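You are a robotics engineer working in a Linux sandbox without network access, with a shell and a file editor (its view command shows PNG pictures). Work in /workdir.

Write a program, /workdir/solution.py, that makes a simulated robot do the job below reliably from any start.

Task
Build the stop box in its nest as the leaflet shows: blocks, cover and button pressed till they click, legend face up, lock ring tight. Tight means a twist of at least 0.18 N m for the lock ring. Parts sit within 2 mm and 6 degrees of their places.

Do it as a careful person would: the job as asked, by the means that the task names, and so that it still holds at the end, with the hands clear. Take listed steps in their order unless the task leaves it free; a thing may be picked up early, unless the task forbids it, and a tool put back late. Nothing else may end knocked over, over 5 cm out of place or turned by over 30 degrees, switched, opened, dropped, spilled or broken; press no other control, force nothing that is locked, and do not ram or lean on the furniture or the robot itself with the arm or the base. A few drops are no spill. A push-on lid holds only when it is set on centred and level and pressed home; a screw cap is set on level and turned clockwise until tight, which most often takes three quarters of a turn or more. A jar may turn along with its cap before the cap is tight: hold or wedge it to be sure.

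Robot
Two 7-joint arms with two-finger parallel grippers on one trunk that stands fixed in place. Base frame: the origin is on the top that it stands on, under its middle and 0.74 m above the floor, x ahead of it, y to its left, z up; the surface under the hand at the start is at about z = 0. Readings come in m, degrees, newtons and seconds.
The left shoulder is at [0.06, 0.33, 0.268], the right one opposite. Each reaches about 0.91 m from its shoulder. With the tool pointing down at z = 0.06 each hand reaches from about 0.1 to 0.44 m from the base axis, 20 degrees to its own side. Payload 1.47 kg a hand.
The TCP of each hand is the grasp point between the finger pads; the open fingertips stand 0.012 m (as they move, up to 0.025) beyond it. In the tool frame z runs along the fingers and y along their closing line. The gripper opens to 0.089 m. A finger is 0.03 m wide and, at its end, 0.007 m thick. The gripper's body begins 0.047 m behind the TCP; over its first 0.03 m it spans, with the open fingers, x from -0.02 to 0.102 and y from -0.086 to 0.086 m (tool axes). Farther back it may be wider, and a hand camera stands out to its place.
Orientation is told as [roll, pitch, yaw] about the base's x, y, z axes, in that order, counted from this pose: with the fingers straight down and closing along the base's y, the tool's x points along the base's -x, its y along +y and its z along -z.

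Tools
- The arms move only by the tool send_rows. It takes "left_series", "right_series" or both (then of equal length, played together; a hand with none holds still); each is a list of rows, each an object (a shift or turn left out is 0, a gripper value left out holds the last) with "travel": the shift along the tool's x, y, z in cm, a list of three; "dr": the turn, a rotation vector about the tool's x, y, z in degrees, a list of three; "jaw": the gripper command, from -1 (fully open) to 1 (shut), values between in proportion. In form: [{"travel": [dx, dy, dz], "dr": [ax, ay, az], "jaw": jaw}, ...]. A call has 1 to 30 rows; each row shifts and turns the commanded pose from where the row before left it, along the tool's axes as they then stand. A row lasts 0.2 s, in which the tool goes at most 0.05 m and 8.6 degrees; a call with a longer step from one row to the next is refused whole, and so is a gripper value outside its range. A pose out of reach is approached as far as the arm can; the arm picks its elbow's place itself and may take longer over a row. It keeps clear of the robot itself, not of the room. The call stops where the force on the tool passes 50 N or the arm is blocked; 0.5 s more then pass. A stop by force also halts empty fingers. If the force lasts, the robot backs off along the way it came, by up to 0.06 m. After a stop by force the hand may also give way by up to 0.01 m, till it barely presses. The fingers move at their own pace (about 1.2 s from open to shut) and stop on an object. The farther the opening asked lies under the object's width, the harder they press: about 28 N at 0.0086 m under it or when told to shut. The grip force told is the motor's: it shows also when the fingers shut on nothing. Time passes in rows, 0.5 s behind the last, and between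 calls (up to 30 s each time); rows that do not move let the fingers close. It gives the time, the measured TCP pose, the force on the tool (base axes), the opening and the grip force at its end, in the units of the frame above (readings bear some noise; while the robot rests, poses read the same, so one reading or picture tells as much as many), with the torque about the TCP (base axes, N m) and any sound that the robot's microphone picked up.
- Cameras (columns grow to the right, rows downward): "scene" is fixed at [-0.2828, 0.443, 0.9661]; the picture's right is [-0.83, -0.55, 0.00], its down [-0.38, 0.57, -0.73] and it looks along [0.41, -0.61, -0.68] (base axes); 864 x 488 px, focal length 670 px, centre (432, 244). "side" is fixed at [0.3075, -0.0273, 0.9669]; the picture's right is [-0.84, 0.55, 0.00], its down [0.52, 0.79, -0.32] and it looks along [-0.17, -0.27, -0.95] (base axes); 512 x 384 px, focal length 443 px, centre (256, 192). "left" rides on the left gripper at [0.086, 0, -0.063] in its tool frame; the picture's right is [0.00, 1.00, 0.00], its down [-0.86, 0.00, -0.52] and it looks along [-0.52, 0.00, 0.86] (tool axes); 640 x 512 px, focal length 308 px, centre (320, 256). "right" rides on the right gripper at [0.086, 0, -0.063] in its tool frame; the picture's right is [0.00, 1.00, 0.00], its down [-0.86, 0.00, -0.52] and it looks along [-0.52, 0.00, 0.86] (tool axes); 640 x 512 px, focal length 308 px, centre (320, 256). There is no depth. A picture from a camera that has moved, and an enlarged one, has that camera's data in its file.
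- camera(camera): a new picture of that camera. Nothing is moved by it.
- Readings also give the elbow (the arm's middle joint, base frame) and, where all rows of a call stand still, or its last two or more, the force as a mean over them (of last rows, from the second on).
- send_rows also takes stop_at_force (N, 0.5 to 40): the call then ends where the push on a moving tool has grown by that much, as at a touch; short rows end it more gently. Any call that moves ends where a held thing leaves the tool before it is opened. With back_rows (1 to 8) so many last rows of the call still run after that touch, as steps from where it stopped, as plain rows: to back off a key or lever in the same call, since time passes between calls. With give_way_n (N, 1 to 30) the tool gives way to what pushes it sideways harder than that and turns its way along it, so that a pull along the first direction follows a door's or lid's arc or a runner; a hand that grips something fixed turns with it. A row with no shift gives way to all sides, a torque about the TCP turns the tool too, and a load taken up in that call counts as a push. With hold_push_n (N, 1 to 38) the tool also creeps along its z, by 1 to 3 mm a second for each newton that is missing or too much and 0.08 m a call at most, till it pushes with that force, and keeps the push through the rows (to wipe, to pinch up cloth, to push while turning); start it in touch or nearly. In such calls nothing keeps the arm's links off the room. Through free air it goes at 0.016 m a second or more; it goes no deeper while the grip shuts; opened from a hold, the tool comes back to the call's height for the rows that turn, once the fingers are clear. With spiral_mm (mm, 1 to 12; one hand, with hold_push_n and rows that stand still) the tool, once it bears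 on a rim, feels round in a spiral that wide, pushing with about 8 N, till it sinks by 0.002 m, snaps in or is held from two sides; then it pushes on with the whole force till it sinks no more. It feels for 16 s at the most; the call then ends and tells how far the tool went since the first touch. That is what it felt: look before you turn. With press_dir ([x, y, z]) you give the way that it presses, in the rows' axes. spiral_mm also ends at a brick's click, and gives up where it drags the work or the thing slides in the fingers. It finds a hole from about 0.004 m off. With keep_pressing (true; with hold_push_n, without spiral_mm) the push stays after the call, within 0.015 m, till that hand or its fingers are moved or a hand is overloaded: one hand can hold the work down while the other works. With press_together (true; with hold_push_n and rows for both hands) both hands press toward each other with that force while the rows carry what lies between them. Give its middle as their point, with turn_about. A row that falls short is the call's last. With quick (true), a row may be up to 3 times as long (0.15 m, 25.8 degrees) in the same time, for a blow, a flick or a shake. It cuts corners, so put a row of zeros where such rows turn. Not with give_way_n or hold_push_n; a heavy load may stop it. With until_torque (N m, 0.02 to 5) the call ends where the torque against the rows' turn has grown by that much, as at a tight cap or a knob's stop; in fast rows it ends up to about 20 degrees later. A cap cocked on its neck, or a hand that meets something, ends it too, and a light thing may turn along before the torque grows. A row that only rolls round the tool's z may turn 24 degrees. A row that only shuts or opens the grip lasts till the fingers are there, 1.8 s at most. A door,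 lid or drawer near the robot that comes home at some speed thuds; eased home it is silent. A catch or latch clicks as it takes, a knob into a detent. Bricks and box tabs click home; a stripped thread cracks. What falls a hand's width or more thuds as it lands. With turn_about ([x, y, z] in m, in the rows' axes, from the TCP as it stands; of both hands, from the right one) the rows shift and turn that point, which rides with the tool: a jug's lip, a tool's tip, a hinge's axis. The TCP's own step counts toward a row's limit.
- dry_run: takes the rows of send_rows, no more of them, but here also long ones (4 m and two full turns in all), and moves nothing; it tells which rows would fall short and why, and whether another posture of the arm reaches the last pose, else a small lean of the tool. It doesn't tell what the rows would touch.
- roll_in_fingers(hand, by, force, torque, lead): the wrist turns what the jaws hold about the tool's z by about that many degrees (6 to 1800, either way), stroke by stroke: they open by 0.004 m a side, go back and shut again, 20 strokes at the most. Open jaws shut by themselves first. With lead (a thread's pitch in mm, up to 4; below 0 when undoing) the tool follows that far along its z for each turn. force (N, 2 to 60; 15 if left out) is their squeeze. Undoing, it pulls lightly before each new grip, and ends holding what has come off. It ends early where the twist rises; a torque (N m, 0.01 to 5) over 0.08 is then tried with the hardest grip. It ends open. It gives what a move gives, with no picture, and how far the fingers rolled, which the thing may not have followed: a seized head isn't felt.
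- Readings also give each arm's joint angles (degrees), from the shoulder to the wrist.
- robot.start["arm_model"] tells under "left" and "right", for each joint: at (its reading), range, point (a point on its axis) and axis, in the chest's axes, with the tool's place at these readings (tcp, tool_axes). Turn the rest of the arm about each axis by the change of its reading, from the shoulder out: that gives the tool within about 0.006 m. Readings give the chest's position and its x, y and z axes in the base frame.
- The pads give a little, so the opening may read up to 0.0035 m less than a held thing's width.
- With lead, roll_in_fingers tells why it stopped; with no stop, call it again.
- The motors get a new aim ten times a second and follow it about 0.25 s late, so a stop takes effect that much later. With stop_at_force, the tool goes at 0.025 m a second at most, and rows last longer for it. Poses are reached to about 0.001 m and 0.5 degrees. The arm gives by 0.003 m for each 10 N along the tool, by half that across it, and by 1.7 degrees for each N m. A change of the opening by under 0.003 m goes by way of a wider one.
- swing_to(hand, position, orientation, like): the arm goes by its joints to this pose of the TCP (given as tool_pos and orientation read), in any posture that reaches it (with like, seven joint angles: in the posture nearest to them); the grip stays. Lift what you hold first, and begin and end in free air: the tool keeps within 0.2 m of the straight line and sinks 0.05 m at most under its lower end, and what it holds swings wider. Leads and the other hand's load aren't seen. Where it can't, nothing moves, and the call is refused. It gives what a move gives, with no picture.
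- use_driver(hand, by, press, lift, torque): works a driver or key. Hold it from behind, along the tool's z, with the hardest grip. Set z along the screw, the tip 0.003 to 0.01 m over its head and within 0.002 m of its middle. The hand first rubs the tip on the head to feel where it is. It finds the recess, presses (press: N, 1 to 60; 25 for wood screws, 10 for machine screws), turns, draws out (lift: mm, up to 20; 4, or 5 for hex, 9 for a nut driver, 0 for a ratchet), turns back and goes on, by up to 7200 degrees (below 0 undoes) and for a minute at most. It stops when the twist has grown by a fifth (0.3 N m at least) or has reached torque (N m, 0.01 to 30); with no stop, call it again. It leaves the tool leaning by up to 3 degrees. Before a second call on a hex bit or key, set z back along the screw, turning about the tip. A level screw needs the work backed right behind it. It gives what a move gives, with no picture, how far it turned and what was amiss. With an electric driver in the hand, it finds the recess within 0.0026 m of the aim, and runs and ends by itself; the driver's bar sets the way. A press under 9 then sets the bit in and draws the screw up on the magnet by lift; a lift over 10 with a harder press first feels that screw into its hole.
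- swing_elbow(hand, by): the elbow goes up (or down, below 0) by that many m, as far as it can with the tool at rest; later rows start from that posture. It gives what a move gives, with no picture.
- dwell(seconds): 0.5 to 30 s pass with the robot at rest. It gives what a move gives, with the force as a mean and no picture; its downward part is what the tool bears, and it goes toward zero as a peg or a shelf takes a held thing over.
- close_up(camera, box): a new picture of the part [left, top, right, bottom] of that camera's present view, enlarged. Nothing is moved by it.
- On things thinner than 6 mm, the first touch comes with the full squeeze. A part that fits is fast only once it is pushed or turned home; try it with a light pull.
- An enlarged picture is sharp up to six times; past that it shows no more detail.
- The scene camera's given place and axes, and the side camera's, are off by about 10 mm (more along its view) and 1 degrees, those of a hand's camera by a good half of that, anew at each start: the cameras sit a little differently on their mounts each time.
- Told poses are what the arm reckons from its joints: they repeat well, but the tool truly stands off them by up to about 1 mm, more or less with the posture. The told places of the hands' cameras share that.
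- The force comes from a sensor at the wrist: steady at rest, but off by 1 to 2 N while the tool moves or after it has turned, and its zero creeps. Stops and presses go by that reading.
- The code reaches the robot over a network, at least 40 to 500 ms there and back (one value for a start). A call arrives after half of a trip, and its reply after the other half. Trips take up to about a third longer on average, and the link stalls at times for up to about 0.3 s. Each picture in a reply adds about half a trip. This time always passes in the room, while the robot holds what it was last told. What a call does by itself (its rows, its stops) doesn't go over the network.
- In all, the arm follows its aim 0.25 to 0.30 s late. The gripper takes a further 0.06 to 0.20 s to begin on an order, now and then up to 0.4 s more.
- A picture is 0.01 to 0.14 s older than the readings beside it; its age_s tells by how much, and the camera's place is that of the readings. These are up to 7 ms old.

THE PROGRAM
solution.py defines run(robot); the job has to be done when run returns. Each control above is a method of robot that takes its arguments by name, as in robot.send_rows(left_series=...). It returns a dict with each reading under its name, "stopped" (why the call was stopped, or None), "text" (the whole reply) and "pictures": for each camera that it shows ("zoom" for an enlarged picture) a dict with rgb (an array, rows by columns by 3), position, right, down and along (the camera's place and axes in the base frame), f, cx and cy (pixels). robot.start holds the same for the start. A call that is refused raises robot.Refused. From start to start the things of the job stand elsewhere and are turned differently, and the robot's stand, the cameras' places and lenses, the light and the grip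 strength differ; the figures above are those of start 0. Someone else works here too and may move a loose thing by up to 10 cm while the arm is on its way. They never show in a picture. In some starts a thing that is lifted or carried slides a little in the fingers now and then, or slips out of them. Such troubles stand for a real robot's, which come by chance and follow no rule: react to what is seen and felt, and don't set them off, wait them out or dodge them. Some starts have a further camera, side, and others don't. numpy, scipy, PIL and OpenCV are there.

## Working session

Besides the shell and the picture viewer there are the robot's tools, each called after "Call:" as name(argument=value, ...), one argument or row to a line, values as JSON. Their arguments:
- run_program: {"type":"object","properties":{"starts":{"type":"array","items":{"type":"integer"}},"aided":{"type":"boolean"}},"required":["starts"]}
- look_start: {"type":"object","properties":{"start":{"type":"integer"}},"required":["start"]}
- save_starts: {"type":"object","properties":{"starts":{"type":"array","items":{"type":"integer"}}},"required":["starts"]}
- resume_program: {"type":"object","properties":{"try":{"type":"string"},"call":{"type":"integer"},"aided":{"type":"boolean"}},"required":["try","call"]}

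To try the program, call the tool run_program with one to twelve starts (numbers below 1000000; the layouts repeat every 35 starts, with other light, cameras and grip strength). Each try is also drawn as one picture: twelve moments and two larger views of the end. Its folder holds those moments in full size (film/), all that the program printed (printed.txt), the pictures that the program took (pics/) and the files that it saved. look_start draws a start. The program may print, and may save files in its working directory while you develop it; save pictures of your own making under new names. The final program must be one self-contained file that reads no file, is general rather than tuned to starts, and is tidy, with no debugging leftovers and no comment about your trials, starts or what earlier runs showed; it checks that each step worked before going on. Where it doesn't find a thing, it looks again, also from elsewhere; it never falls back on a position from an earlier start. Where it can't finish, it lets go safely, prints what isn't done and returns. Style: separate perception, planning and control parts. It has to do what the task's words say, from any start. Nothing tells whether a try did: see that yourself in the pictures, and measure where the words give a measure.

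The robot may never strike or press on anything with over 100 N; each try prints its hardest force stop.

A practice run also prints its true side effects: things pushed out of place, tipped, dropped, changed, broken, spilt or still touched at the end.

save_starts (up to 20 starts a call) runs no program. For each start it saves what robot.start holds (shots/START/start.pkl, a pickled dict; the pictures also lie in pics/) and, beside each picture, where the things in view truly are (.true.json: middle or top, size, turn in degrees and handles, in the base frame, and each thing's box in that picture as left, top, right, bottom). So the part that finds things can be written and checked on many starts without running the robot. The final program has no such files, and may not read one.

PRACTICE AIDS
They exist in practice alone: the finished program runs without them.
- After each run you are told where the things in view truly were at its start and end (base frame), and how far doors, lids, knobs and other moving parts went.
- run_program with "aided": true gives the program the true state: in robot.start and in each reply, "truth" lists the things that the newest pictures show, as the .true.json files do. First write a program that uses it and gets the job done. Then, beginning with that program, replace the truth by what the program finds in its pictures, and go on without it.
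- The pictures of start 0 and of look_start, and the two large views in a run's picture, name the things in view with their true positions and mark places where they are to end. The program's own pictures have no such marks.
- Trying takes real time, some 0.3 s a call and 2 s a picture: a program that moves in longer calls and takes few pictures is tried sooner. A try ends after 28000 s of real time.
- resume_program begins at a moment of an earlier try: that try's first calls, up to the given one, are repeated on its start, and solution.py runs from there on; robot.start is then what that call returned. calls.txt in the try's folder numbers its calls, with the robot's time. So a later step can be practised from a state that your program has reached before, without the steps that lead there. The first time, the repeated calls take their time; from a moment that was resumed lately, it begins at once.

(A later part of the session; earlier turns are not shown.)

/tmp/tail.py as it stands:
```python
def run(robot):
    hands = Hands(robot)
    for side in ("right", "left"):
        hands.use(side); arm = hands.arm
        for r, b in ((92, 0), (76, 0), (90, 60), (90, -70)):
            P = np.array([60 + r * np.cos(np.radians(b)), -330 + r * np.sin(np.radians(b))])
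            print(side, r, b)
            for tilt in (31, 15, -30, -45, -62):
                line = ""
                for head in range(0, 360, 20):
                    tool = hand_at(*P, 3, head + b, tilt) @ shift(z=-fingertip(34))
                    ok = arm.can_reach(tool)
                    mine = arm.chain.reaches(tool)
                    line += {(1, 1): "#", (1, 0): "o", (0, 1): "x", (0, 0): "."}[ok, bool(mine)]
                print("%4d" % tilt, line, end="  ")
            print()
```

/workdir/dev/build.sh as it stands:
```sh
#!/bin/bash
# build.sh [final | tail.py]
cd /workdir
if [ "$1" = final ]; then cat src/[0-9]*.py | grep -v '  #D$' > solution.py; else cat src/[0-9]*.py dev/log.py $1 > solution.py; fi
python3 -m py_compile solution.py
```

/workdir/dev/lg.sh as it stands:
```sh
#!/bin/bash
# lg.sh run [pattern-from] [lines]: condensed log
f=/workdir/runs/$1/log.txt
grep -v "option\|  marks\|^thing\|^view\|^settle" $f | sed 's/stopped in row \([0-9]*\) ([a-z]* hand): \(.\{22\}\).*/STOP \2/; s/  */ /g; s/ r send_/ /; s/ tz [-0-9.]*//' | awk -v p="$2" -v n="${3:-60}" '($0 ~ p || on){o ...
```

```bash
cd /workdir; grep -H "^tighten" runs/046*/log.txt; for s in 191 194; do echo == $s; dev/lg.sh 046_start$s "^STEP gland" 45 | cut -c1-200; done
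```

```text
runs/046_start186/log.txt:tighten 0.0 0.27 -0.01
runs/046_start189/log.txt:tighten 0.0 0.27 -0.01
runs/046_start191/log.txt:tighten 0.0 0.27 -0.01
runs/046_start192/log.txt:tighten -0.01 0.26 0.0
runs/046_start194/log.txt:tighten 0.0 0.29 0.0
runs/046_start195/log.txt:tighten 0.0 0.27 0.0
runs/046_start198/log.txt:tighten 0.0 0.26 0.0
runs/046_start202/log.txt:tighten 0.01 0.28 0.0
runs/046_start205/log.txt:tighten 0.0 0.26 -0.01
runs/046_start206/log.txt:tighten 0.0 0.27 0.0
runs/046_start208/log.txt:tighten 0.0 0.0 -0.03
runs/046_start208/log.txt:tighten -0.01 0.31 0.0
runs/046_start209/log.txt:tighten 0.0 0.28 0.0
== 191
STEP gland
GRASP gland right [374.79 -58.65 0. -30. ] lean 0 tool [382.15 -62.9 34.3 150. ] tilt 0 26.2 41.2 True cost -11
 168.2  2 [ 282.9 -138.7 150.9 -90.4] F [-0.2 -0.2 0. ] gap 44.0 0.0 J [-30 4 158 128]
 169.6  1 [ 282.9 -138.5 150.8 -90.4] F [-0.1 -0.3 0. ] gap 40.8 0.1 J [-30 4 158 128]
 175.1 r swing 0 [382.2 -62.9 149.4 149.9] F [-0.4 -0.4 0.2] gap 40.8 0.1 J [ -4 -6 135 -110]
 176.5  3 [382.2 -62.7 89.1 149.9] F [ 0.1 -0.2 0.2] gap 40.8 0.1 J [ 4 -5 138 -111]
fit gland [-0.33 0.48 0. -0. -0. 0.18] 0.92
truth gland err [0.06 1.7 0.35] yaw 0.2 tilt 0 lean 0.0 [0.0, 0.021]
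 179.4 r dwell 0 [381.9 -63. 89.1 149.9] F [0.1 0. 0.2] gap 40.8 0.0 J [ 4 -5 138 -111]
 180.3  1 [379.9 -62.4 89.3 149.9] F [-0.1 -0.3 0.2] gap 40.8 0.0 J [ 3 -5 139 -111]
 183.5  13 [379.4 -62.2 34.7 150.4] F [0. 0. 0.1] gap 40.8 0.1 J [ 11 1 140 -110]
 185.0  1 [379.4 -62.3 34.7 150.4] F [ 0.2 0.2 -0.1] gap 16.0 0.0 J [ 11 1 140 -110]
 186.5  1 [379.4 -62.2 34.7 150.4] F [0. 0. 0.] gap 40.8 0.0 J [ 11 1 140 -110]
 187.9  4 [379.9 -62.3 88.8 150.4] F [ 0. 0. -0.1] gap 40.8 0.1 J [ 3 2 139 -110]
MISHAP the fingers did not get hold of the gland
LEAD gland [383.06 -64.3 15. ]
 190.2  3 [379.5 -62.6 150.1 150.3] F [ 0.2 -0.3 -0.2] gap 40.8 0.1 J [ -4 2 135 -111]
 191.8  1 [379.8 -62.4 150.5 150.3] F [0.1 0. 0. ] gap 88.4 0.0 J [ -4 2 135 -111]
 197.2 r swing 0 [286.6 -50.7 149.9 -59.9] F [-0.1 0. -0.2] gap 88.4 0.0 J [-12 4 143 120]
 198.4 r swing 0 [377. -53.3 149.9 -59.9] F [-0.2 -0.2 -0.4] gap 88.4 0.0 J [ -2 -1 132 111]
 199.6  2 [377. -53. 104.2 -59.9] F [-0.1 0. -0.5] gap 88.4 0.1 J [ 3 -1 135 112]
 202.3  7 [376.2 -53.8 259.6 -59.9] F [ 0.1 -0.1 -0.5] gap 88.4 0.0 J [ -9 1 121 108]
 205.7 r swing 0 [376.9 -74.9 260.1 60.1] F [ 0.1 0. -0.2] gap 88.4 0.1 J [-19 -1 133 -24]
 207.9  7 [377.2 -74.8 103.5 60.1] F [ 0.1 0. -0.2] gap 88.4 0.1 J [ -4 0 147 -27]
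 210.5  7 [376.4 -75.2 259.7 60. ] F [-0.1 0.6 -0.5] gap 88.4 0.0 J [-19 0 133 -24]
 213.7 r swing 0 [383.3 -64.2 259.6 179.9] F [0.3 0.2 0.2] gap 88.4 0.0 J [ -11 -3 123 -140]
 215.2  4 [382.4 -64.4 164.1 179.9] F [ 0.2 0.1 -0.1] gap 88.4 0.1 J [ -5 -3 134 -140]
locate gland 0.03 flat 0.02 [388.08 -62.04 14.44] lean 19.5 90.0
 223.9 r swing 0 [292.6 -64. 164.9 179.9] F [ 0.3 -0.3 0.2] gap 88.4 0.0 J [ -18 3 146 -132]
 226.8 r swing 0 [369.6 -88.3 213.5 60. ] F [ 0. 0. -0.3] gap 88.4 0.1 J [-19 1 141 -27]
 229.1 r swing 0 [258.6 7.7 322.7 150.1] F [ 0.2 -0.1 -0.2] gap 88.4 0.0 J [-14 2 119 -72]
LEAD gland [375.42 35.49 7. ]
 234.4 r swing 0 [369.7 46.1 199.7 -59.9] F [ 0.2 0.1 -0.3] gap 88.4 0.1 J [ 7 0 113 117]
 236.2  5 [369.7 46.2 95.6 -59.8] F [ 0. 0. -0.3] gap 88.4 0.0 J [ 16 0 120 120]
 238.1  3 [368.9 46.1 150. -59.8] F [ 0.3 0.2 -0.4] gap 88.4 0.2 J [ 10 1 117 118]
 240.0 r swing 0 [279.8 44.9 150. -59.8] F [ 0.3 -0.1 -0.5] gap 88.4 0.0 J [ 2 5 128 127]
 243.6 r swing 0 [370.7 24.4 150.5 60. ] F [ 0.4 0.4 -0.5] gap 88.4 0.1 J [ 1 3 132 -14]
 245.1  3 [370.4 24.8 96. 60.1] F [ 0. 0.1 -0.1] gap 88.4 0.0 J [ 8 3 134 -14]
 247.8  3 [369. 24.9 150.1 60.1] F [ 0.1 0.2 -0.2] gap 88.4 0.0 J [ 1 4 132 -14]
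 249.7 r swing 0 [279.8 31.5 150.2 60.1] F [ 0.1 0. -0.2] gap 88.4 0.1 J [ -8 2 142 -2]
 254.0 r swing 0 [388.2 35.7 149.9 179.9] F [0.4 0.1 0. ] gap 88.4 0.0 J [ 13 0 113 -138]
 255.4  3 [387.4 35.9 96.3 179.9] F [0.3 0.2 0.4] gap 88.4 0.2 J [ 18 1 116 -138]
locate gland 1.71 flat 1.54 [375.38 33.84 9. ] lean 0.3 0.0
truth gland err [0.38 0.84 0.34] yaw 0.3 tilt 0 lean 0.0 [0.0, 0.021]
GRASP gland right [363.53 36.94 -0.01 -14.67] lean 0 tool [371.76 34.79 34.29 165.33] tilt 0 26.2 41.2 True cost -14
== 194
STEP gland
GRASP gland right [ 351.82 -231.05 0. -27. ] lean 0 tool [ 359.39 -234.9 34.3 153. ] tilt 0 26.2 41.2 True cost -12
 217.3  2 [ 332.2 -388.8 151. -90. ] F [0. 0.1 0.1] gap 44.2 0.1 J [-34 1 160 77]
 218.8  1 [ 332.2 -388.9 150.8 -90. ] F [-0.2 0.2 0.1] gap 40.6 0.0 J [-33 1 160 77]
 223.9 r swing 0 [ 359.3 -234.9 150.2 153.1] F [ 0.7 -0.3 1.4] gap 40.6 0.1 J [ -25 -1 154 -135]
 225.5  3 [ 358.7 -234.7 89.6 153. ] F [ 0.5 -0.5 1.4] gap 40.6 0.2 J [ -16 -2 159 -135]
fit gland [-0.36 -0.09 0. -0. 0. -0.85] 0.9
truth gland err [-0.62 0.3 0.35] yaw 0.2 tilt 0 lean 0.0 [0.0, 0.021]
 228.9 r dwell 0 [ 359.2 -234.8 89.6 153. ] F [ 0.6 -0.1 1.4] gap 40.6 0.1 J [ -16 -2 159 -135]
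 229.8  1 [ 358.1 -234.7 89.5 152.3] F [ 0.9 -0.3 1.4] gap 40.6 0.0 J [ -16 -1 159 -134]
 233.2  13 [ 358. -234.7 34.5 152.3] F [ 0. -0.1 0.1] gap 40.6 0.0 J [ -5 -2 161 -134]
 234.7  1 [ 357.9 -234.8 34.5 152.3] F [ 0.1 -0.1 0. ] gap 16.0 0.0 J [ -5 -2 161 -134]
 236.1  1 [ 358. -234.8 34.5 152.3] F [ 0. -0.2 0.1] gap 40.6 0.0 J [ -5 -2 161 -134]
 237.7  4 [ 358.1 -234.9 89.5 152.3] F [ 0. -0.1 0. ] gap 40.6 0.1 J [ -16 -2 159 -134]
MISHAP the fingers did not get hold of the gland
LEAD gland [ 361.38 -236.7 15. ]
 239.6  3 [ 357.5 -234.6 149.7 152.3] F [-0.2 0.2 -0.1] gap 40.6 0.1 J [ -25 -2 155 -134]
 241.5  1 [ 357.4 -234.8 149.9 152.3] F [ 0. 0.1 -0.1] gap 88.3 0.0 J [ -25 -2 155 -134]
 247.4 r swing 0 [ 361.5 -224.1 150.2 -89.9] F [-0.8 0.4 -1.3] gap 88.3 0.1 J [-21 0 151 119]
 248.8  2 [ 361.2 -224.2 104.1 -89.9] F [-0.7 1.1 -1.2] gap 88.3 0.0 J [-15 0 154 121]
 250.6  2 [ 361.3 -224.1 150. -89.9] F [-0.9 0.4 -1.2] gap 88.3 0.1 J [-21 1 151 119]
 254.2 r swing 0 [ 350.4 -243.1 150.1 29.9] F [-1.1 0.5 -1.8] gap 88.3 0.0 J [-34 0 163 -16]
 255.7  2 [ 350.1 -243. 104.1 29.8] F [-1.7 0.5 -2.1] gap 88.3 0.0 J [-26 0 167 -17]
 257.5  2 [ 350.2 -243.5 150.3 29.8] F [-1.7 0.6 -1.9] gap 88.3 0.1 J [-34 0 163 -16]
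 261.0 r swing 0 [ 372.4 -242.5 150.2 150. ] F [ 0. -0.2 0. ] gap 88.3 0.0 J [ -18 -2 148 -141]
 262.4  2 [ 372.2 -243.7 104. 149.9] F [-0.2 -0.1 0.4] gap 88.3 0.0 J [ -12 -2 151 -142]
locate gland 1.69 flat 1.66 [ 439. -238.16 9.7 ] lean 0.5 0.0
truth gland err [-0.07 -0.09 0.35] yaw 0.6 tilt 0 lean 0.0 [0.0, 0.021]
GRASP gland right [ 426.92 -235.66 -0. -11.45] lean 0 tool [ 435.25 -237.34 34.3 168.55] tilt 0 26.2 41.2 True cost -6
 270.6  2 [ 371.9 -243.6 150.1 149.9] F [-0.1 -0.3 0.1] gap 88.3 0.0 J [ -18 -2 148 -141]
 272.4  1 [ 372.1 -243.5 150. 149.9] F [-0.3 -0.3 0.1] gap 40.6 0.1 J [ -18 -2 148 -141]
 273.6 r swing 0 [ 435.4 -237.1 149.6 168.7] F [0.2 0. 0.5] gap 40.6 0.1 J [ -9 -2 141 -154]
 275.2  3 [ 434.9 -237.6 88.9 168.5] F [0.4 0. 0.4] gap 40.6 0.0 J [ -2 -2 145 -155]
fit gland [ 0.28 -0.13 0. -0. 0. -0.12] 0.92
truth gland err [-0.79 -0.22 0.35] yaw 0.4 tilt 0 lean 0.0 [0.0, 0.021]
 278.6 r dwell 0 [ 434.9 -237.6 89.2 168.5] F [ 0.4 -0.1 0.4] gap 40.6 0.0 J [ -2 -2 145 -155]
 279.6  1 [ 434.9 -237.6 89.2 168.5] F [ 0.4 -0.1 0.4] gap 40.6 0.0 J [ -2 -2 145 -155]
 283.0  13 [ 434.5 -237.2 34. 168.5] F [0. 0.2 0.1] gap 40.6 0.0 J [ 7 -2 146 -155]
 284.6  1 [ 434.5 -237.2 34.1 168.5] F [0. 0.2 0.2] gap 25.9 26.3 J [ 7 -2 146 -155]
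 285.7  2 [ 434.7 -237.1 39.6 168.5] F [-0.1 -0.1 -0.1] gap 25.9 26.4 J [ 6 -2 146 -155]
 287.4  4 [ 434.4 -237.4 89.5 168.5] F [-0.2 -0.1 0.4] gap 25.9 26.1 J [ -2 -2 145 -154]
 289.1  3 [ 434.3 -237.5 150.1 168.5] F [-0.2 -0.3 -0.3] gap 25.9 26.7 J [ -10 -2 141 -154]
 291.1 r swing 0 [ 332.5 -405.7 149.9 90.4] F [-1.3 0.3 -1.2] gap 25.9 26.6 J [ -32 -1 160 -105]
 292.5  2 [ 332.3 -405.8 115.3 90.4] F [-1.3 0.1 -1.7] gap 25.9 26.1 J [ -28 -1 163 -105]
 294.0  3 [ 332.8 -405.8 100.5 90.4] F [0.3 0.3 0.2] gap 25.9 26.3 J [ -25 -2 164 -105]
```

```bash
cd /workdir/dev; (echo 'FAULT_SEED=7; FAULT_KINDS=None; FAULT_COUNT=4; FAULT_WHEN=(1,2,2,3,3,4,5,6)'; cat t_fault.py) > /tmp/tail.py; ./build.sh /tmp/tail.py; echo ok
```

```text
ok
```

Call:
run_program(
  starts=[175,176,177,178,179,180,181,182,183,184,185,187],
  aided=true,
)

```text
start 175: the program ran to its end; ended at 994 s after 810 calls; force stops 0; side effects: none; picture: runs/047_start175/film.png
truly, at the start (base frame, m): cable gland middle [0.176, -0.045, 0.01], turned -157.0 degrees; legend plate middle [0.308, -0.06, 0.018], turned -90.0 degrees; stop box cover middle [0.198, -0.572, 0.031], turned 65.0 degrees; lock ring middle [0.346, -0.152, 0.005], turned 32.0 degrees; mushroom button middle [0.166, -0.233, 0.014], turned 140.0 degrees; red contact block middle [0.219, -0.1, 0.022], turned 74.0 degrees; green contact block middle [0.384, -0.247, 0.022], turned 71.0 degrees; red contact block middle [0.422, -0.38, 0.022], turned -62.0 degrees; leaflet middle [0.571, -0.2, 0.133], turned -89.0 degrees; stop box base middle [0.283, -0.365, 0.021], turned -90.0 degrees; worn brake disc middle [0.233, 0.09, 0.008], turned -80.0 degrees; joint cover middle [0.273, 0.225, 0.083],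 turned -90.0 degrees; leaflet middle [0.572, 0.295, 0.133], turned -90.0 degrees
truly, at the end (base frame, m): cable gland middle [0.283, -0.41, 0.025], turned -91.0 degrees; legend plate middle [0.283, -0.365, 0.064], turned -90.0 degrees; stop box cover middle [0.283, -0.365, 0.06], turned 89.0 degrees; lock ring middle [0.283, -0.365, 0.07], turned -35.0 degrees; mushroom button middle [0.283, -0.365, 0.093], turned 80.0 degrees; red contact block middle [0.283, -0.349, 0.032], turned -90.0 degrees; green contact block middle [0.283, -0.365, 0.032], turned -90.0 degrees; red contact block middle [0.283, -0.381, 0.032], turned -91.0 degrees; stop box base middle [0.283, -0.365, 0.021], turned -91.0 degrees; leaflet middle [0.571, -0.2, 0.133], turned -89.0 degrees; joint cover middle [0.273, 0.225, 0.083], turned -90.0 degrees
Trying again: the gland slipped out of the fingers.
Trying again: the cover slipped out of the fingers.
Trying again: the legend slipped out of the fingers.
Trying again: the ring slipped out of the fingers.

start 176: the program ran to its end; ended at 946 s after 831 calls; force stops 0; side effects: none; picture: runs/047_start176/film.png
truly, at the start (base frame, m): cable gland middle [0.394, -0.199, 0.01], turned 141.0 degrees; legend plate middle [0.358, -0.06, 0.018], turned -90.0 degrees; stop box cover middle [0.512, -0.597, 0.031], turned 149.0 degrees; lock ring middle [0.379, -0.465, 0.005], turned 45.0 degrees; mushroom button middle [0.315, -0.474, 0.014], turned -68.0 degrees; red contact block middle [0.16, 0.024, 0.022], turned 80.0 degrees; green contact block middle [0.203, -0.336, 0.022], turned -154.0 degrees; red contact block middle [0.288, -0.219, 0.022], turned 52.0 degrees; leaflet middle [0.562, -0.284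, 0.133], turned -80.0 degrees; stop box base middle [0.333, -0.365, 0.021], turned -90.0 degrees; joint cover middle [0.323, 0.225, 0.083], turned -90.0 degrees; worn brake disc middle [0.283, 0.09, 0.008], turned -80.0 degrees; leaflet middle [0.622, 0.295, 0.133], turned -90.0 degrees; safety goggles middle [0.518, -0.88, 0.257], turned -80.0 degrees
truly, at the end (base frame, m): cable gland middle [0.333, -0.41, 0.025], turned -91.0 degrees; legend plate middle [0.333, -0.365, 0.064], turned -91.0 degrees; stop box cover middle [0.333, -0.365, 0.06], turned -1.0 degrees; lock ring middle [0.333, -0.365, 0.07], turned 172.0 degrees; mushroom button middle [0.333, -0.365, 0.093], turned 7.0 degrees; red contact block middle [0.333, -0.381, 0.032], turned -91.0 degrees; green contact block middle [0.333, -0.365, 0.032], turned -90.0 degrees; red contact block middle [0.333, -0.349, 0.032], turned 89.0 degrees; stop box base middle [0.333, -0.365, 0.021], turned -91.0 degrees; leaflet middle [0.562, -0.284, 0.133], turned -80.0 degrees; joint cover middle [0.323, 0.225, 0.083], turned -90.0 degrees
Trying again: the red block slipped out of the fingers.
Trying again: the green block slipped out of the fingers.
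Trying again: the fingers did not get hold of the green block.
Trying again: the cover slipped out of the fingers.
Trying again: the legend slipped out of the fingers.

start 177: the program ran to its end; ended at 1014 s after 668 calls; force stops 0; side effects: none; picture: runs/047_start177/film.png
truly, at the start (base frame, m): cable gland middle [0.334, -0.232, 0.01], turned 176.0 degrees; legend plate middle [0.358, -0.06, 0.018], turned -90.0 degrees; stop box cover middle [0.197, -0.491, 0.031], turned 127.0 degrees; lock ring middle [0.301, -0.574, 0.005], turned -81.0 degrees; mushroom button middle [0.489, -0.424, 0.014], turned -3.0 degrees; red contact block middle [0.473, -0.076, 0.022], turned 5.0 degrees; green contact block middle [0.322, -0.166, 0.022], turned 168.0 degrees; red contact block middle [0.461, -0.244, 0.022], turned -67.0 degrees; stop box base middle [0.333, -0.365, 0.021], turned -90.0 degrees; worn brake disc middle [0.283, 0.09, 0.008], turned -80.0 degrees; joint cover middle [0.323, 0.225, 0.083], turned -90.0 degrees; leaflet middle [0.629, -0.338, 0.133], turned -88.0 degrees; leaflet middle [0.622, 0.295, 0.133], turned -90.0 degrees
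truly, at the end (base frame, m): cable gland middle [0.333, -0.41, 0.025], turned -91.0 degrees; legend plate middle [0.333, -0.365, 0.064], turned -91.0 degrees; stop box cover middle [0.333, -0.365, 0.06], turned 179.0 degrees; lock ring middle [0.333, -0.365, 0.07], turned -180.0 degrees; mushroom button middle [0.333, -0.365, 0.093], turned 53.0 degrees; red contact block middle [0.333, -0.381, 0.032], turned -91.0 degrees; green contact block middle [0.333, -0.365, 0.032], turned -91.0 degrees; red contact block middle [0.333, -0.349, 0.032], turned 90.0 degrees; stop box base middle [0.333, -0.365, 0.021], turned -91.0 degrees; leaflet middle [0.629, -0.338, 0.133], turned -88.0 degrees; joint cover middle [0.323, 0.225, 0.083], turned -90.0 degrees
Trying again: the red block slipped out of the fingers.
Trying again: the green block slipped out of the fingers.
Trying again: the cover slipped out of the fingers.
Trying again: the button slipped out of the fingers.
Trying again: the button slipped out of the fingers.

start 178: the program ran to its end; ended at 782 s after 627 calls; force stops 0; side effects: none; picture: runs/047_start178/film.png
truly, at the start (base frame, m): cable gland middle [0.406, 0.225, 0.01], turned -121.0 degrees; legend plate middle [0.308, 0.19, 0.018], turned -90.0 degrees; stop box cover middle [0.288, -0.302, 0.031], turned -66.0 degrees; lock ring middle [0.315, -0.003, 0.005], turned -58.0 degrees; mushroom button middle [0.154, -0.127, 0.014], turned 129.0 degrees; red contact block middle [0.416, -0.138, 0.022], turned -142.0 degrees; green contact block middle [0.19, 0.045, 0.022], turned 174.0 degrees; red contact block middle [0.252, 0.154, 0.022], turned -20.0 degrees; safety goggles middle [0.468, -0.63, 0.257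], turned -80.0 degrees; leaflet middle [0.559, -0.116, 0.133], turned -91.0 degrees; stop box base middle [0.283, -0.115, 0.021], turned -90.0 degrees; worn brake disc middle [0.233, 0.34, 0.008], turned -80.0 degrees; top tool cabinet drawer middle [0.366, -0.78, 0.123], slid to 0.0 (shut 0.0, open 0.375); joint cover middle [0.273, 0.475, 0.083], turned -90.0 degrees
truly, at the end (base frame, m): cable gland middle [0.283, -0.16, 0.025], turned -91.0 degrees; legend plate middle [0.283, -0.115, 0.064], turned -90.0 degrees; stop box cover middle [0.283, -0.115, 0.06], turned 179.0 degrees; lock ring middle [0.283, -0.115, 0.07], turned -66.0 degrees; mushroom button middle [0.283, -0.115, 0.093], turned 113.0 degrees; red contact block middle [0.283, -0.131, 0.032], turned 89.0 degrees; green contact block middle [0.283, -0.115, 0.032], turned 89.0 degrees; red contact block middle [0.283, -0.099, 0.032], turned 89.0 degrees; stop box base middle [0.283, -0.115, 0.021], turned -91.0 degrees; joint cover middle [0.273, 0.475, 0.083], turned -90.0 degrees; leaflet middle [0.559, -0.116, 0.133], turned -91.0 degrees; leaflet middle [0.572, 0.545, 0.133], turned -90.0 degrees; worn brake disc middle [0.233, 0.34, 0.008], turned -80.0 degrees
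truly, parts that move: top tool cabinet drawer slides from 0 (shut) to 375 (open) mm: 0 at the start, 0 to 0 on the way, 0 at the end
Trying again: the red block slipped out of the fingers.
Trying again: the gland slipped out of the fingers.
Trying again: the cover slipped out of the fingers.
Trying again: the legend slipped out of the fingers.

start 179: the program ran to its end; ended at 1139 s after 907 calls; force stops 0; side effects: none; picture: runs/047_start179/film.png
truly, at the start (base frame, m): cable gland middle [0.466, -0.318, 0.01], turned -82.0 degrees; legend plate middle [0.358, -0.06, 0.018], turned -90.0 degrees; stop box cover middle [0.37, -0.502, 0.031], turned 132.0 degrees; lock ring middle [0.33, -0.254, 0.005], turned 11.0 degrees; mushroom button middle [0.267, -0.263, 0.014], turned -57.0 degrees; red contact block middle [0.212, -0.321, 0.022], turned -15.0 degrees; green contact block middle [0.418, -0.182, 0.022], turned -152.0 degrees; red contact block middle [0.224, -0.199, 0.022], turned 113.0 degrees; stop box base middle [0.333, -0.365, 0.021], turned -90.0 degrees; joint cover middle [0.323, 0.225, 0.083], turned -90.0 degrees; leaflet middle [0.619, -0.276, 0.133], turned -94.0 degrees; worn brake disc middle [0.283, 0.09, 0.008], turned -80.0 degrees; leaflet middle [0.622, 0.295, 0.133], turned -90.0 degrees
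truly, at the end (base frame, m): cable gland middle [0.333, -0.41, 0.025], turned -91.0 degrees; legend plate middle [0.333, -0.365, 0.064], turned -90.0 degrees; stop box cover middle [0.333, -0.365, 0.06], turned 179.0 degrees; lock ring middle [0.333, -0.365, 0.07], turned -13.0 degrees; mushroom button middle [0.333, -0.365, 0.093], turned -147.0 degrees; red contact block middle [0.333, -0.349, 0.032], turned -90.0 degrees; green contact block middle [0.333, -0.365, 0.032], turned -90.0 degrees; red contact block middle [0.333, -0.381, 0.032], turned -90.0 degrees; stop box base middle [0.333, -0.365, 0.021], turned -91.0 degrees; leaflet middle [0.619, -0.276, 0.133], turned -94.0 degrees; joint cover middle [0.323, 0.225, 0.083], turned -90.0 degrees
Trying again: the green block slipped out of the fingers.
Trying again: the gland slipped out of the fingers.
Trying again: the cover slipped out of the fingers.
Trying again: the cover slipped out of the fingers.
Trying again: the legend slipped out of the fingers.
Trying again: the fingers did not get hold of the legend.
Trying again: the legend slipped out of the fingers.
Trying again: the legend slipped out of the fingers.
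Trying again: the ring slipped out of the fingers.

start 180: the program ran to its end; ended at 1390 s after 818 calls; force stops 0; side effects: none; picture: runs/047_start180/film.png
truly, at the start (base frame, m): cable gland middle [0.149, -0.158, 0.01], turned 84.0 degrees; legend plate middle [0.258, -0.06, 0.018], turned -90.0 degrees; stop box cover middle [0.287, -0.208, 0.031], turned 162.0 degrees; lock ring middle [0.362, -0.427, 0.005], turned -18.0 degrees; mushroom button middle [0.194, -0.246, 0.014], turned 24.0 degrees; red contact block middle [0.261, -0.485, 0.022], turned 172.0 degrees; green contact block middle [0.23, 0.016, 0.022], turned -24.0 degrees; red contact block middle [0.324, -0.117, 0.022], turned 179.0 degrees; leaflet middle [0.529, -0.33, 0.133], turned -91.0 degrees; stop box base middle [0.233, -0.365, 0.021], turned -90.0 degrees; worn brake disc middle [0.183, 0.09, 0.008], turned -80.0 degrees; leaflet middle [0.522, 0.295, 0.133], turned -90.0 degrees; joint cover middle [0.223, 0.225, 0.083], turned -90.0 degrees
truly, at the end (base frame, m): cable gland middle [0.149, -0.158, 0.01], turned 84.0 degrees; legend plate middle [0.258, -0.06, 0.018], turned -90.0 degrees; stop box cover middle [0.287, -0.208, 0.031], turned 162.0 degrees; lock ring middle [0.362, -0.427, 0.005], turned -18.0 degrees; mushroom button middle [0.194, -0.246, 0.014], turned 24.0 degrees; red contact block middle [0.261, -0.485, 0.022], turned 172.0 degrees; green contact block middle [0.233, -0.365, 0.036], turned 90.0 degrees; red contact block middle [0.233, -0.349, 0.032], turned 90.0 degrees; stop box base middle [0.233, -0.365, 0.021], turned -90.0 degrees; leaflet middle [0.529, -0.33, 0.133], turned -91.0 degrees; joint cover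 middle [0.223, 0.225, 0.083], turned -90.0 degrees; leaflet middle [0.522, 0.295, 0.133], turned -90.0 degrees
Trying again: the green block slipped out of the fingers.
Trying again: the fingers did not get hold of the green block.
Trying again: the fingers did not get hold of the green block.
Trying again: the fingers did not get hold of the green block.
Trying again: the fingers did not get hold of the green block.
Trying again: the fingers did not get hold of the green block.
Trying again: the fingers did not get hold of the green block.
Trying again: the fingers did not get hold of the green block.
Trying again: the fingers did not get hold of the green block.
Trying again: the fingers did not get hold of the green block.
Trying again: the fingers did not get hold of the green block.
Trying again: the fingers did not get hold of the green block.
Trying again: the fingers did not get hold of the green block.
Trying again: the fingers did not get hold of the green block.
Trying again: the fingers did not get hold of the green block.
Trying again: the fingers did not get hold of the green block.
Stopped: the green block could not be fitted. Not done: green block, red block, gland, cover, legend, ring, button.

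start 181: the program ran to its end; ended at 1377 s after 1175 calls; force stops 0; side effects: none; picture: runs/047_start181/film.png
truly, at the start (base frame, m): cable gland middle [0.3, -0.476, 0.01], turned -141.0 degrees; legend plate middle [0.358, -0.06, 0.018], turned -90.0 degrees; stop box cover middle [0.416, -0.531, 0.031], turned 177.0 degrees; lock ring middle [0.443, -0.367, 0.005], turned 49.0 degrees; mushroom button middle [0.203, -0.612, 0.014], turned 114.0 degrees; red contact block middle [0.413, -0.2, 0.022], turned 102.0 degrees; green contact block middle [0.187, -0.25, 0.022], turned 130.0 degrees; red contact block middle [0.255, -0.28, 0.022], turned -97.0 degrees; stop box base middle [0.333, -0.365, 0.021], turned -90.0 degrees; safety goggles middle [0.518, -0.88, 0.257], turned -80.0 degrees; worn brake disc middle [0.283, 0.09, 0.008], turned -80.0 degrees; joint cover middle [0.323, 0.225, 0.083], turned -90.0 degrees; leaflet middle [0.625, -0.328, 0.133], turned -91.0 degrees
truly, at the end (base frame, m): cable gland middle [0.332, -0.41, 0.025], turned -91.0 degrees; legend plate middle [0.333, -0.365, 0.064], turned -91.0 degrees; stop box cover middle [0.333, -0.365, 0.06], turned 179.0 degrees; lock ring middle [0.333, -0.365, 0.07], turned 176.0 degrees; mushroom button middle [0.333, -0.365, 0.093], turned 68.0 degrees; red contact block middle [0.333, -0.349, 0.032], turned -90.0 degrees; green contact block middle [0.333, -0.365, 0.032], turned -91.0 degrees; red contact block middle [0.333, -0.381, 0.032], turned 89.0 degrees; stop box base middle [0.333, -0.365, 0.021], turned -91.0 degrees; leaflet middle [0.625, -0.328, 0.133], turned -91.0 degrees; joint cover middle [0.323, 0.225, 0.083], turned -90.0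 degrees
Trying again: the red block slipped out of the fingers.
Trying again: the green block slipped out of the fingers.
Trying again: the gland slipped out of the fingers.
Trying again: the gland slipped out of the fingers.
Trying again: the cover slipped out of the fingers.
Trying again: the cover slipped out of the fingers.
Trying again: the legend slipped out of the fingers.
Trying again: the legend slipped out of the fingers.

start 182: the program ran to its end; ended at 1247 s after 1017 calls; force stops 0; side effects: none; picture: runs/047_start182/film.png
truly, at the start (base frame, m): cable gland middle [0.342, -0.201, 0.01], turned -56.0 degrees; legend plate middle [0.358, -0.06, 0.018], turned -90.0 degrees; stop box cover middle [0.382, -0.562, 0.031], turned 6.0 degrees; lock ring middle [0.414, -0.201, 0.005], turned 173.0 degrees; mushroom button middle [0.231, -0.373, 0.014], turned -145.0 degrees; red contact block middle [0.136, -0.143, 0.022], turned 18.0 degrees; green contact block middle [0.435, -0.306, 0.022], turned -14.0 degrees; red contact block middle [0.325, -0.274, 0.022], turned -52.0 degrees; joint cover middle [0.323, 0.225, 0.083], turned -90.0 degrees; worn brake disc middle [0.283, 0.09, 0.008], turned -80.0 degrees; stop box base middle [0.333, -0.365, 0.021], turned -90.0 degrees; leaflet middle [0.628, -0.337, 0.133], turned -89.0 degrees; leaflet middle [0.622, 0.295, 0.133], turned -90.0 degrees; safety goggles middle [0.518, -0.88, 0.257], turned -80.0 degrees
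truly, at the end (base frame, m): cable gland middle [0.333, -0.41, 0.025], turned -90.0 degrees; legend plate middle [0.334, -0.365, 0.064], turned -90.0 degrees; stop box cover middle [0.333, -0.365, 0.06], turned 0.0 degrees; lock ring middle [0.333, -0.365, 0.07], turned 119.0 degrees; mushroom button middle [0.333, -0.365, 0.092], turned -124.0 degrees; red contact block middle [0.333, -0.381, 0.032], turned -90.0 degrees; green contact block middle [0.333, -0.365, 0.032], turned 90.0 degrees; red contact block middle [0.333, -0.349, 0.032], turned -90.0 degrees; stop box base middle [0.333, -0.365, 0.021], turned -90.0 degrees; leaflet middle [0.628, -0.337, 0.133], turned -89.0 degrees; joint cover middle [0.323, 0.225, 0.083], turned -90.0 degrees
Trying again: the red block slipped out of the fingers.
Trying again: the green block slipped out of the fingers.
Trying again: the fingers did not get hold of the green block.
Trying again: the fingers did not get hold of the green block.
Trying again: the cover slipped out of the fingers.
Trying again: the button slipped out of the fingers.
Trying again: the button slipped out of the fingers.

start 183: the program ran to its end; ended at 1316 s after 906 calls; force stops 0; side effects: none; picture: runs/047_start183/film.png
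truly, at the start (base frame, m): cable gland middle [0.197, -0.444, 0.01], turned -163.0 degrees; legend plate middle [0.358, -0.06, 0.018], turned -90.0 degrees; stop box cover middle [0.293, -0.553, 0.031], turned 98.0 degrees; lock ring middle [0.491, -0.159, 0.005], turned 77.0 degrees; mushroom button middle [0.399, -0.472, 0.014], turned 45.0 degrees; red contact block middle [0.199, -0.244, 0.022], turned 113.0 degrees; green contact block middle [0.27, -0.212, 0.022], turned 106.0 degrees; red contact block middle [0.465, -0.237, 0.022], turned -68.0 degrees; stop box base middle [0.333, -0.365, 0.021], turned -90.0 degrees; worn brake disc middle [0.283, 0.09, 0.008], turned -80.0 degrees; joint cover middle [0.323, 0.225, 0.083], turned -90.0 degrees; leaflet middle [0.634, -0.4, 0.133], turned -90.0 degrees
truly, at the end (base frame, m): cable gland middle [0.333, -0.409, 0.025], turned -90.0 degrees; legend plate middle [0.333, -0.364, 0.064], turned -89.0 degrees; stop box cover middle [0.333, -0.365, 0.06], turned 90.0 degrees; lock ring middle [0.333, -0.365, 0.07], turned -35.0 degrees; mushroom button middle [0.333, -0.365, 0.093], turned -4.0 degrees; red contact block middle [0.333, -0.381, 0.032], turned 90.0 degrees; green contact block middle [0.333, -0.365, 0.032], turned 90.0 degrees; red contact block middle [0.333, -0.349, 0.032], turned 90.0 degrees; stop box base middle [0.333, -0.365, 0.021], turned -90.0 degrees; leaflet middle [0.634, -0.4, 0.133], turned -90.0 degrees; joint cover middle [0.323, 0.225, 0.083], turned -90.0 degrees
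Trying again: the red block slipped out of the fingers.
Trying again: the green block slipped out of the fingers.
Trying again: the legend slipped out of the fingers.
Trying again: the button slipped out of the fingers.

start 184: the program ran to its end; ended at 1094 s after 872 calls; force stops 0; side effects: none; picture: runs/047_start184/film.png
truly, at the start (base frame, m): cable gland middle [0.442, -0.08, 0.01], turned 76.0 degrees; legend plate middle [0.358, -0.06, 0.018], turned -90.0 degrees; stop box cover middle [0.45, -0.286, 0.031], turned -155.0 degrees; lock ring middle [0.224, -0.451, 0.005], turned -79.0 degrees; mushroom button middle [0.281, -0.191, 0.014], turned -26.0 degrees; red contact block middle [0.314, -0.292, 0.022], turned 145.0 degrees; green contact block middle [0.438, -0.174, 0.022], turned -172.0 degrees; red contact block middle [0.157, 0.002, 0.022], turned 58.0 degrees; stop box base middle [0.333, -0.365, 0.021], turned -90.0 degrees; worn brake disc middle [0.283, 0.09, 0.008], turned -80.0 degrees; joint cover middle [0.323, 0.225, 0.083], turned -90.0 degrees; leaflet middle [0.626, -0.357, 0.133], turned -87.0 degrees; safety goggles middle [0.518, -0.88, 0.257], turned -80.0 degrees
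truly, at the end (base frame, m): cable gland middle [0.332, -0.41, 0.025], turned -91.0 degrees; legend plate middle [0.333, -0.365, 0.064], turned -90.0 degrees; stop box cover middle [0.333, -0.365, 0.06], turned 0.0 degrees; lock ring middle [0.333, -0.365, 0.07], turned -54.0 degrees; mushroom button middle [0.333, -0.365, 0.093], turned -57.0 degrees; red contact block middle [0.333, -0.349, 0.032], turned -90.0 degrees; green contact block middle [0.333, -0.365, 0.032], turned 90.0 degrees; red contact block middle [0.333, -0.381, 0.032], turned -91.0 degrees; stop box base middle [0.333, -0.365, 0.021], turned -91.0 degrees; leaflet middle [0.626, -0.357, 0.133], turned -87.0 degrees; joint cover middle [0.323, 0.225, 0.083], turned -90.0 degrees
Trying again: the green block slipped out of the fingers.
Trying again: the gland slipped out of the fingers.
Trying again: the legend slipped out of the fingers.
Trying again: the ring slipped out of the fingers.

start 185: the program ran to its end; ended at 807 s after 561 calls; force stops 0; side effects: none; picture: runs/047_start185/film.png
truly, at the start (base frame, m): cable gland middle [0.395, -0.113, 0.01], turned -129.0 degrees; legend plate middle [0.308, 0.19, 0.018], turned -90.0 degrees; stop box cover middle [0.289, -0.247, 0.031], turned -128.0 degrees; lock ring middle [0.297, -0.001, 0.005], turned 176.0 degrees; mushroom button middle [0.137, -0.207, 0.014], turned 74.0 degrees; red contact block middle [0.137, -0.096, 0.022], turned -23.0 degrees; green contact block middle [0.416, -0.178, 0.022], turned 110.0 degrees; red contact block middle [0.179, 0.087, 0.022], turned 163.0 degrees; safety goggles middle [0.468, -0.63, 0.257], turned -80.0 degrees; leaflet middle [0.577, -0.056,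 0.133], turned -91.0 degrees; stop box base middle [0.283, -0.115, 0.021], turned -90.0 degrees; top tool cabinet drawer middle [0.366, -0.78, 0.123], slid to 0.0 (shut 0.0, open 0.375); second tool cabinet drawer middle [0.366, -0.78, 0.015], slid to 0.0 (shut 0.0, open 0.375)
truly, at the end (base frame, m): cable gland middle [0.283, -0.16, 0.025], turned -91.0 degrees; legend plate middle [0.283, -0.115, 0.064], turned -90.0 degrees; stop box cover middle [0.283, -0.115, 0.06], turned 179.0 degrees; lock ring middle [0.283, -0.115, 0.07], turned 152.0 degrees; mushroom button middle [0.283, -0.115, 0.093], turned 54.0 degrees; red contact block middle [0.283, -0.131, 0.032], turned -91.0 degrees; green contact block middle [0.283, -0.115, 0.032], turned -91.0 degrees; red contact block middle [0.283, -0.099, 0.032], turned 89.0 degrees; stop box base middle [0.283, -0.115, 0.021], turned -91.0 degrees; joint cover middle [0.273, 0.475, 0.083], turned -90.0 degrees; leaflet middle [0.577, -0.056, 0.133], turned -91.0 degrees; leaflet middle [0.572, 0.545, 0.133], turned -90.0 degrees; worn brake disc middle [0.233, 0.34, 0.008], turned -80.0 degrees
truly, parts that move: top tool cabinet drawer slides from 0 (shut) to 375 (open) mm: 0 at the start, 0 to 0 on the way, 0 at the end; second tool cabinet drawer slides from 0 (shut) to 375 (open) mm: 0 at the start, 0 to 0 on the way, 0 at the end
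Trying again: the red block slipped out of the fingers.
Trying again: the green block slipped out of the fingers.
Trying again: the legend slipped out of the fingers.
Trying again: the button slipped out of the fingers.

start 187: the program ran to its end; ended at 1209 s after 1084 calls; force stops 0; side effects: none; picture: runs/047_start187/film.png
truly, at the start (base frame, m): cable gland middle [0.36, -0.203, 0.01], turned -150.0 degrees; legend plate middle [0.358, -0.06, 0.018], turned -90.0 degrees; stop box cover middle [0.234, -0.465, 0.031], turned 171.0 degrees; lock ring middle [0.128, -0.477, 0.005], turned -71.0 degrees; mushroom button middle [0.422, -0.552, 0.014], turned -167.0 degrees; red contact block middle [0.217, -0.388, 0.022], turned -161.0 degrees; green contact block middle [0.457, -0.335, 0.022], turned 81.0 degrees; red contact block middle [0.24, -0.186, 0.022], turned -2.0 degrees; worn brake disc middle [0.283, 0.09, 0.008], turned -80.0 degrees; joint cover middle [0.323, 0.225, 0.083], turned -90.0 degrees; leaflet middle [0.631, -0.334, 0.133], turned -91.0 degrees; stop box base middle [0.333, -0.365, 0.021], turned -90.0 degrees
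truly, at the end (base frame, m): cable gland middle [0.334, -0.41, 0.025], turned -90.0 degrees; legend plate middle [0.358, -0.06, 0.018], turned -90.0 degrees; stop box cover middle [0.175, -0.528, 0.025], turned -90.0 degrees; lock ring middle [0.128, -0.477, 0.005], turned -71.0 degrees; mushroom button middle [0.422, -0.552, 0.014], turned -167.0 degrees; red contact block middle [0.333, -0.349, 0.032], turned -90.0 degrees; green contact block middle [0.333, -0.365, 0.032], turned 91.0 degrees; red contact block middle [0.333, -0.381, 0.032], turned -90.0 degrees; stop box base middle [0.333, -0.365, 0.021], turned -90.0 degrees; joint cover middle [0.323, 0.225, 0.083], turned -90.0 degrees
Trying again: the green block slipped out of the fingers.
Trying again: the gland slipped out of the fingers.
Trying again: the cover slipped out of the fingers.
Stopped: the cover could not be fitted. Not done: cover, legend, ring, button.
```

```bash
cd /workdir; grep -v "^    \|^view\|^   option\|^   marks" runs/047_start180/log.txt | sed -n '/^STEP green/,$p' | head -70 | cut -c1-220
```

```text
STEP green block
GRASP green block right [231.8   15.17   0.   159.  ] lean 0 tool [225.27  17.68  54.36 159.  ] tilt 0 34 49 True cost -15
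settle green block 0.89 [-2.  1.]
fit green block [-0.33  0.12 -0.   -0.   -0.    0.21] 0.98
truth green block err [-0.53  0.3  -0.  ] yaw 0.2 tilt 0 lean 0.0 [0.0, 0.044]
FAULT green block [ 233.1 -371.2  127.7  -89.7]
SLIPPED green block
MISHAP the green block slipped out of the fingers
LEAD green block [ 233.01 -364.13   32.  ]
locate green block 1.64 flat 1.02 [ 233.83 -364.65   35.32] lean 18.8 180.0
truth green block err [-0.17  0.35 -0.68] yaw 1.6 tilt 19 lean 18.8 [0.01, 0.062]
thing green block [ 240.9  -364.79   14.49  -88.4 ] 0
thing red block [ 260.13 -486.03    0.    168.  ] 0.79
thing gland [ 159.32 -153.     -0.   -135.  ] 0.76
thing cover [ 287.1 -207.5    0.    72. ] 0.9
thing legend [258.36 -59.49  16.   -89.8 ] 0.9
thing ring [ 362.3  -426.86    0.      0.  ] 0.7
thing button [ 194.16 -245.03    0.      0.  ] 0.96
GRASP green block right [ 240.9  -364.79   14.49  -88.4 ] lean 19 tool [ 227.09 -370.94   55.8   -77.17] tilt 36 34 50 False cost 67
MISHAP the fingers did not get hold of the green block
LEAD green block [ 233.01 -364.13   32.  ]
locate green block 1.55 flat 1.01 [ 232.61 -364.21   34.84] lean 20.1 180.0
truth green block err [-0.39  0.79 -1.16] yaw 0.1 tilt 19 lean 20.1 [0.01, 0.062]
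thing green block [ 240.17 -364.22   14.18  -89.94] 0
thing red block [ 260.13 -486.03    0.    168.  ] 0.79
thing gland [ 159.32 -153.     -0.   -135.  ] 0.76
thing cover [ 287.1 -207.5    0.    72. ] 0.9
thing legend [258.36 -59.49  16.   -89.8 ] 0.9
thing ring [ 362.3  -426.86    0.      0.  ] 0.7
thing button [ 194.16 -245.03    0.      0.  ] 0.96
GRASP green block right [ 240.17 -364.22   14.18  -89.94] lean 20 tool [ 239.78 -364.18   57.16    0.05] tilt 15 12 20 False cost 81
MISHAP the fingers did not get hold of the green block
LEAD green block [ 233.01 -364.13   32.  ]
locate green block 1.70 flat 1.00 [ 232.77 -364.1    35.1 ] lean 19.1 180.0
truth green block err [-0.23  0.9  -0.9 ] yaw 0.1 tilt 19 lean 19.1 [0.01, 0.062]
thing green block [ 239.95 -363.88   14.31   90.1 ] 0
thing red block [ 260.13 -486.03    0.    168.  ] 0.79
thing gland [ 159.32 -153.     -0.   -135.  ] 0.76
thing cover [ 287.1 -207.5    0.    72. ] 0.9
thing legend [258.36 -59.49  16.   -89.8 ] 0.9
thing ring [ 362.3  -426.86    0.      0.  ] 0.7
thing button [ 194.16 -245.03    0.      0.  ] 0.96
GRASP green block right [ 239.95 -363.88   14.31   90.1 ] lean 19 tool [ 257.79 -364.22   50.75    0.26] tilt 15 12 20 False cost 85
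MISHAP the fingers did not get hold of the green block
LEAD green block [ 233.01 -364.13   32.  ]
locate green block 1.66 flat 0.99 [ 232.76 -364.39   35.05] lean 19.1 180.0
truth green block err [-0.24  0.61 -0.95] yaw 1.1 tilt 19 lean 19.1 [0.01, 0.062]
thing green block [ 239.95 -364.53   14.26  -88.86] 0
thing red block [ 260.13 -486.03    0.    168.  ] 0.79
thing gland [ 159.32 -153.     -0.   -135.  ] 0.76
thing cover [ 287.1 -207.5    0.    72. ] 0.9
thing legend [258.36 -59.49  16.   -89.8 ] 0.9
thing ring [ 362.3  -426.86    0.      0.  ] 0.7
thing button [ 194.16 -245.03    0.      0.  ] 0.96
GRASP green block right [ 239.95 -364.53   14.26  -88.86] lean 19 tool [ 226.76 -385.93   53.91  -77.48] tilt 36 34 50 False cost 79
MISHAP the fingers did not get hold of the green block
LEAD green block [ 233.01 -364.13   32.  ]
locate green block 1.71 flat 1.03 [ 233.11 -364.82   35.84] lean 18.7 180.0
truth green block err [ 0.11  0.18 -0.16] yaw 0.5 tilt 19 lean 18.7 [0.01, 0.062]
thing green block [ 240.16 -364.93   15.    -89.52] 0
thing red block [ 260.13 -486.03    0.    168.  ] 0.79
thing gland [ 159.32 -153.     -0.   -135.  ] 0.76
thing cover [ 287.1 -207.5    0.    72. ] 0.9
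thing legend [258.36 -59.49  16.   -89.8 ] 0.9
thing ring [ 362.3  -426.86    0.      0.  ] 0.7
thing button [ 194.16 -245.03    0.      0.  ] 0.96
GRASP green block right [ 240.16 -364.93   15.    -89.52] lean 19 tool [ 221.58 -364.7    61.94    0.35] tilt 15 12 20 False cost 88
MISHAP the fingers did not get hold of the green block
LEAD green block [ 233.01 -364.13   32.  ]
locate green block 1.73 flat 1.00 [ 233.07 -364.79   35.71] lean 18.8 180.0
```

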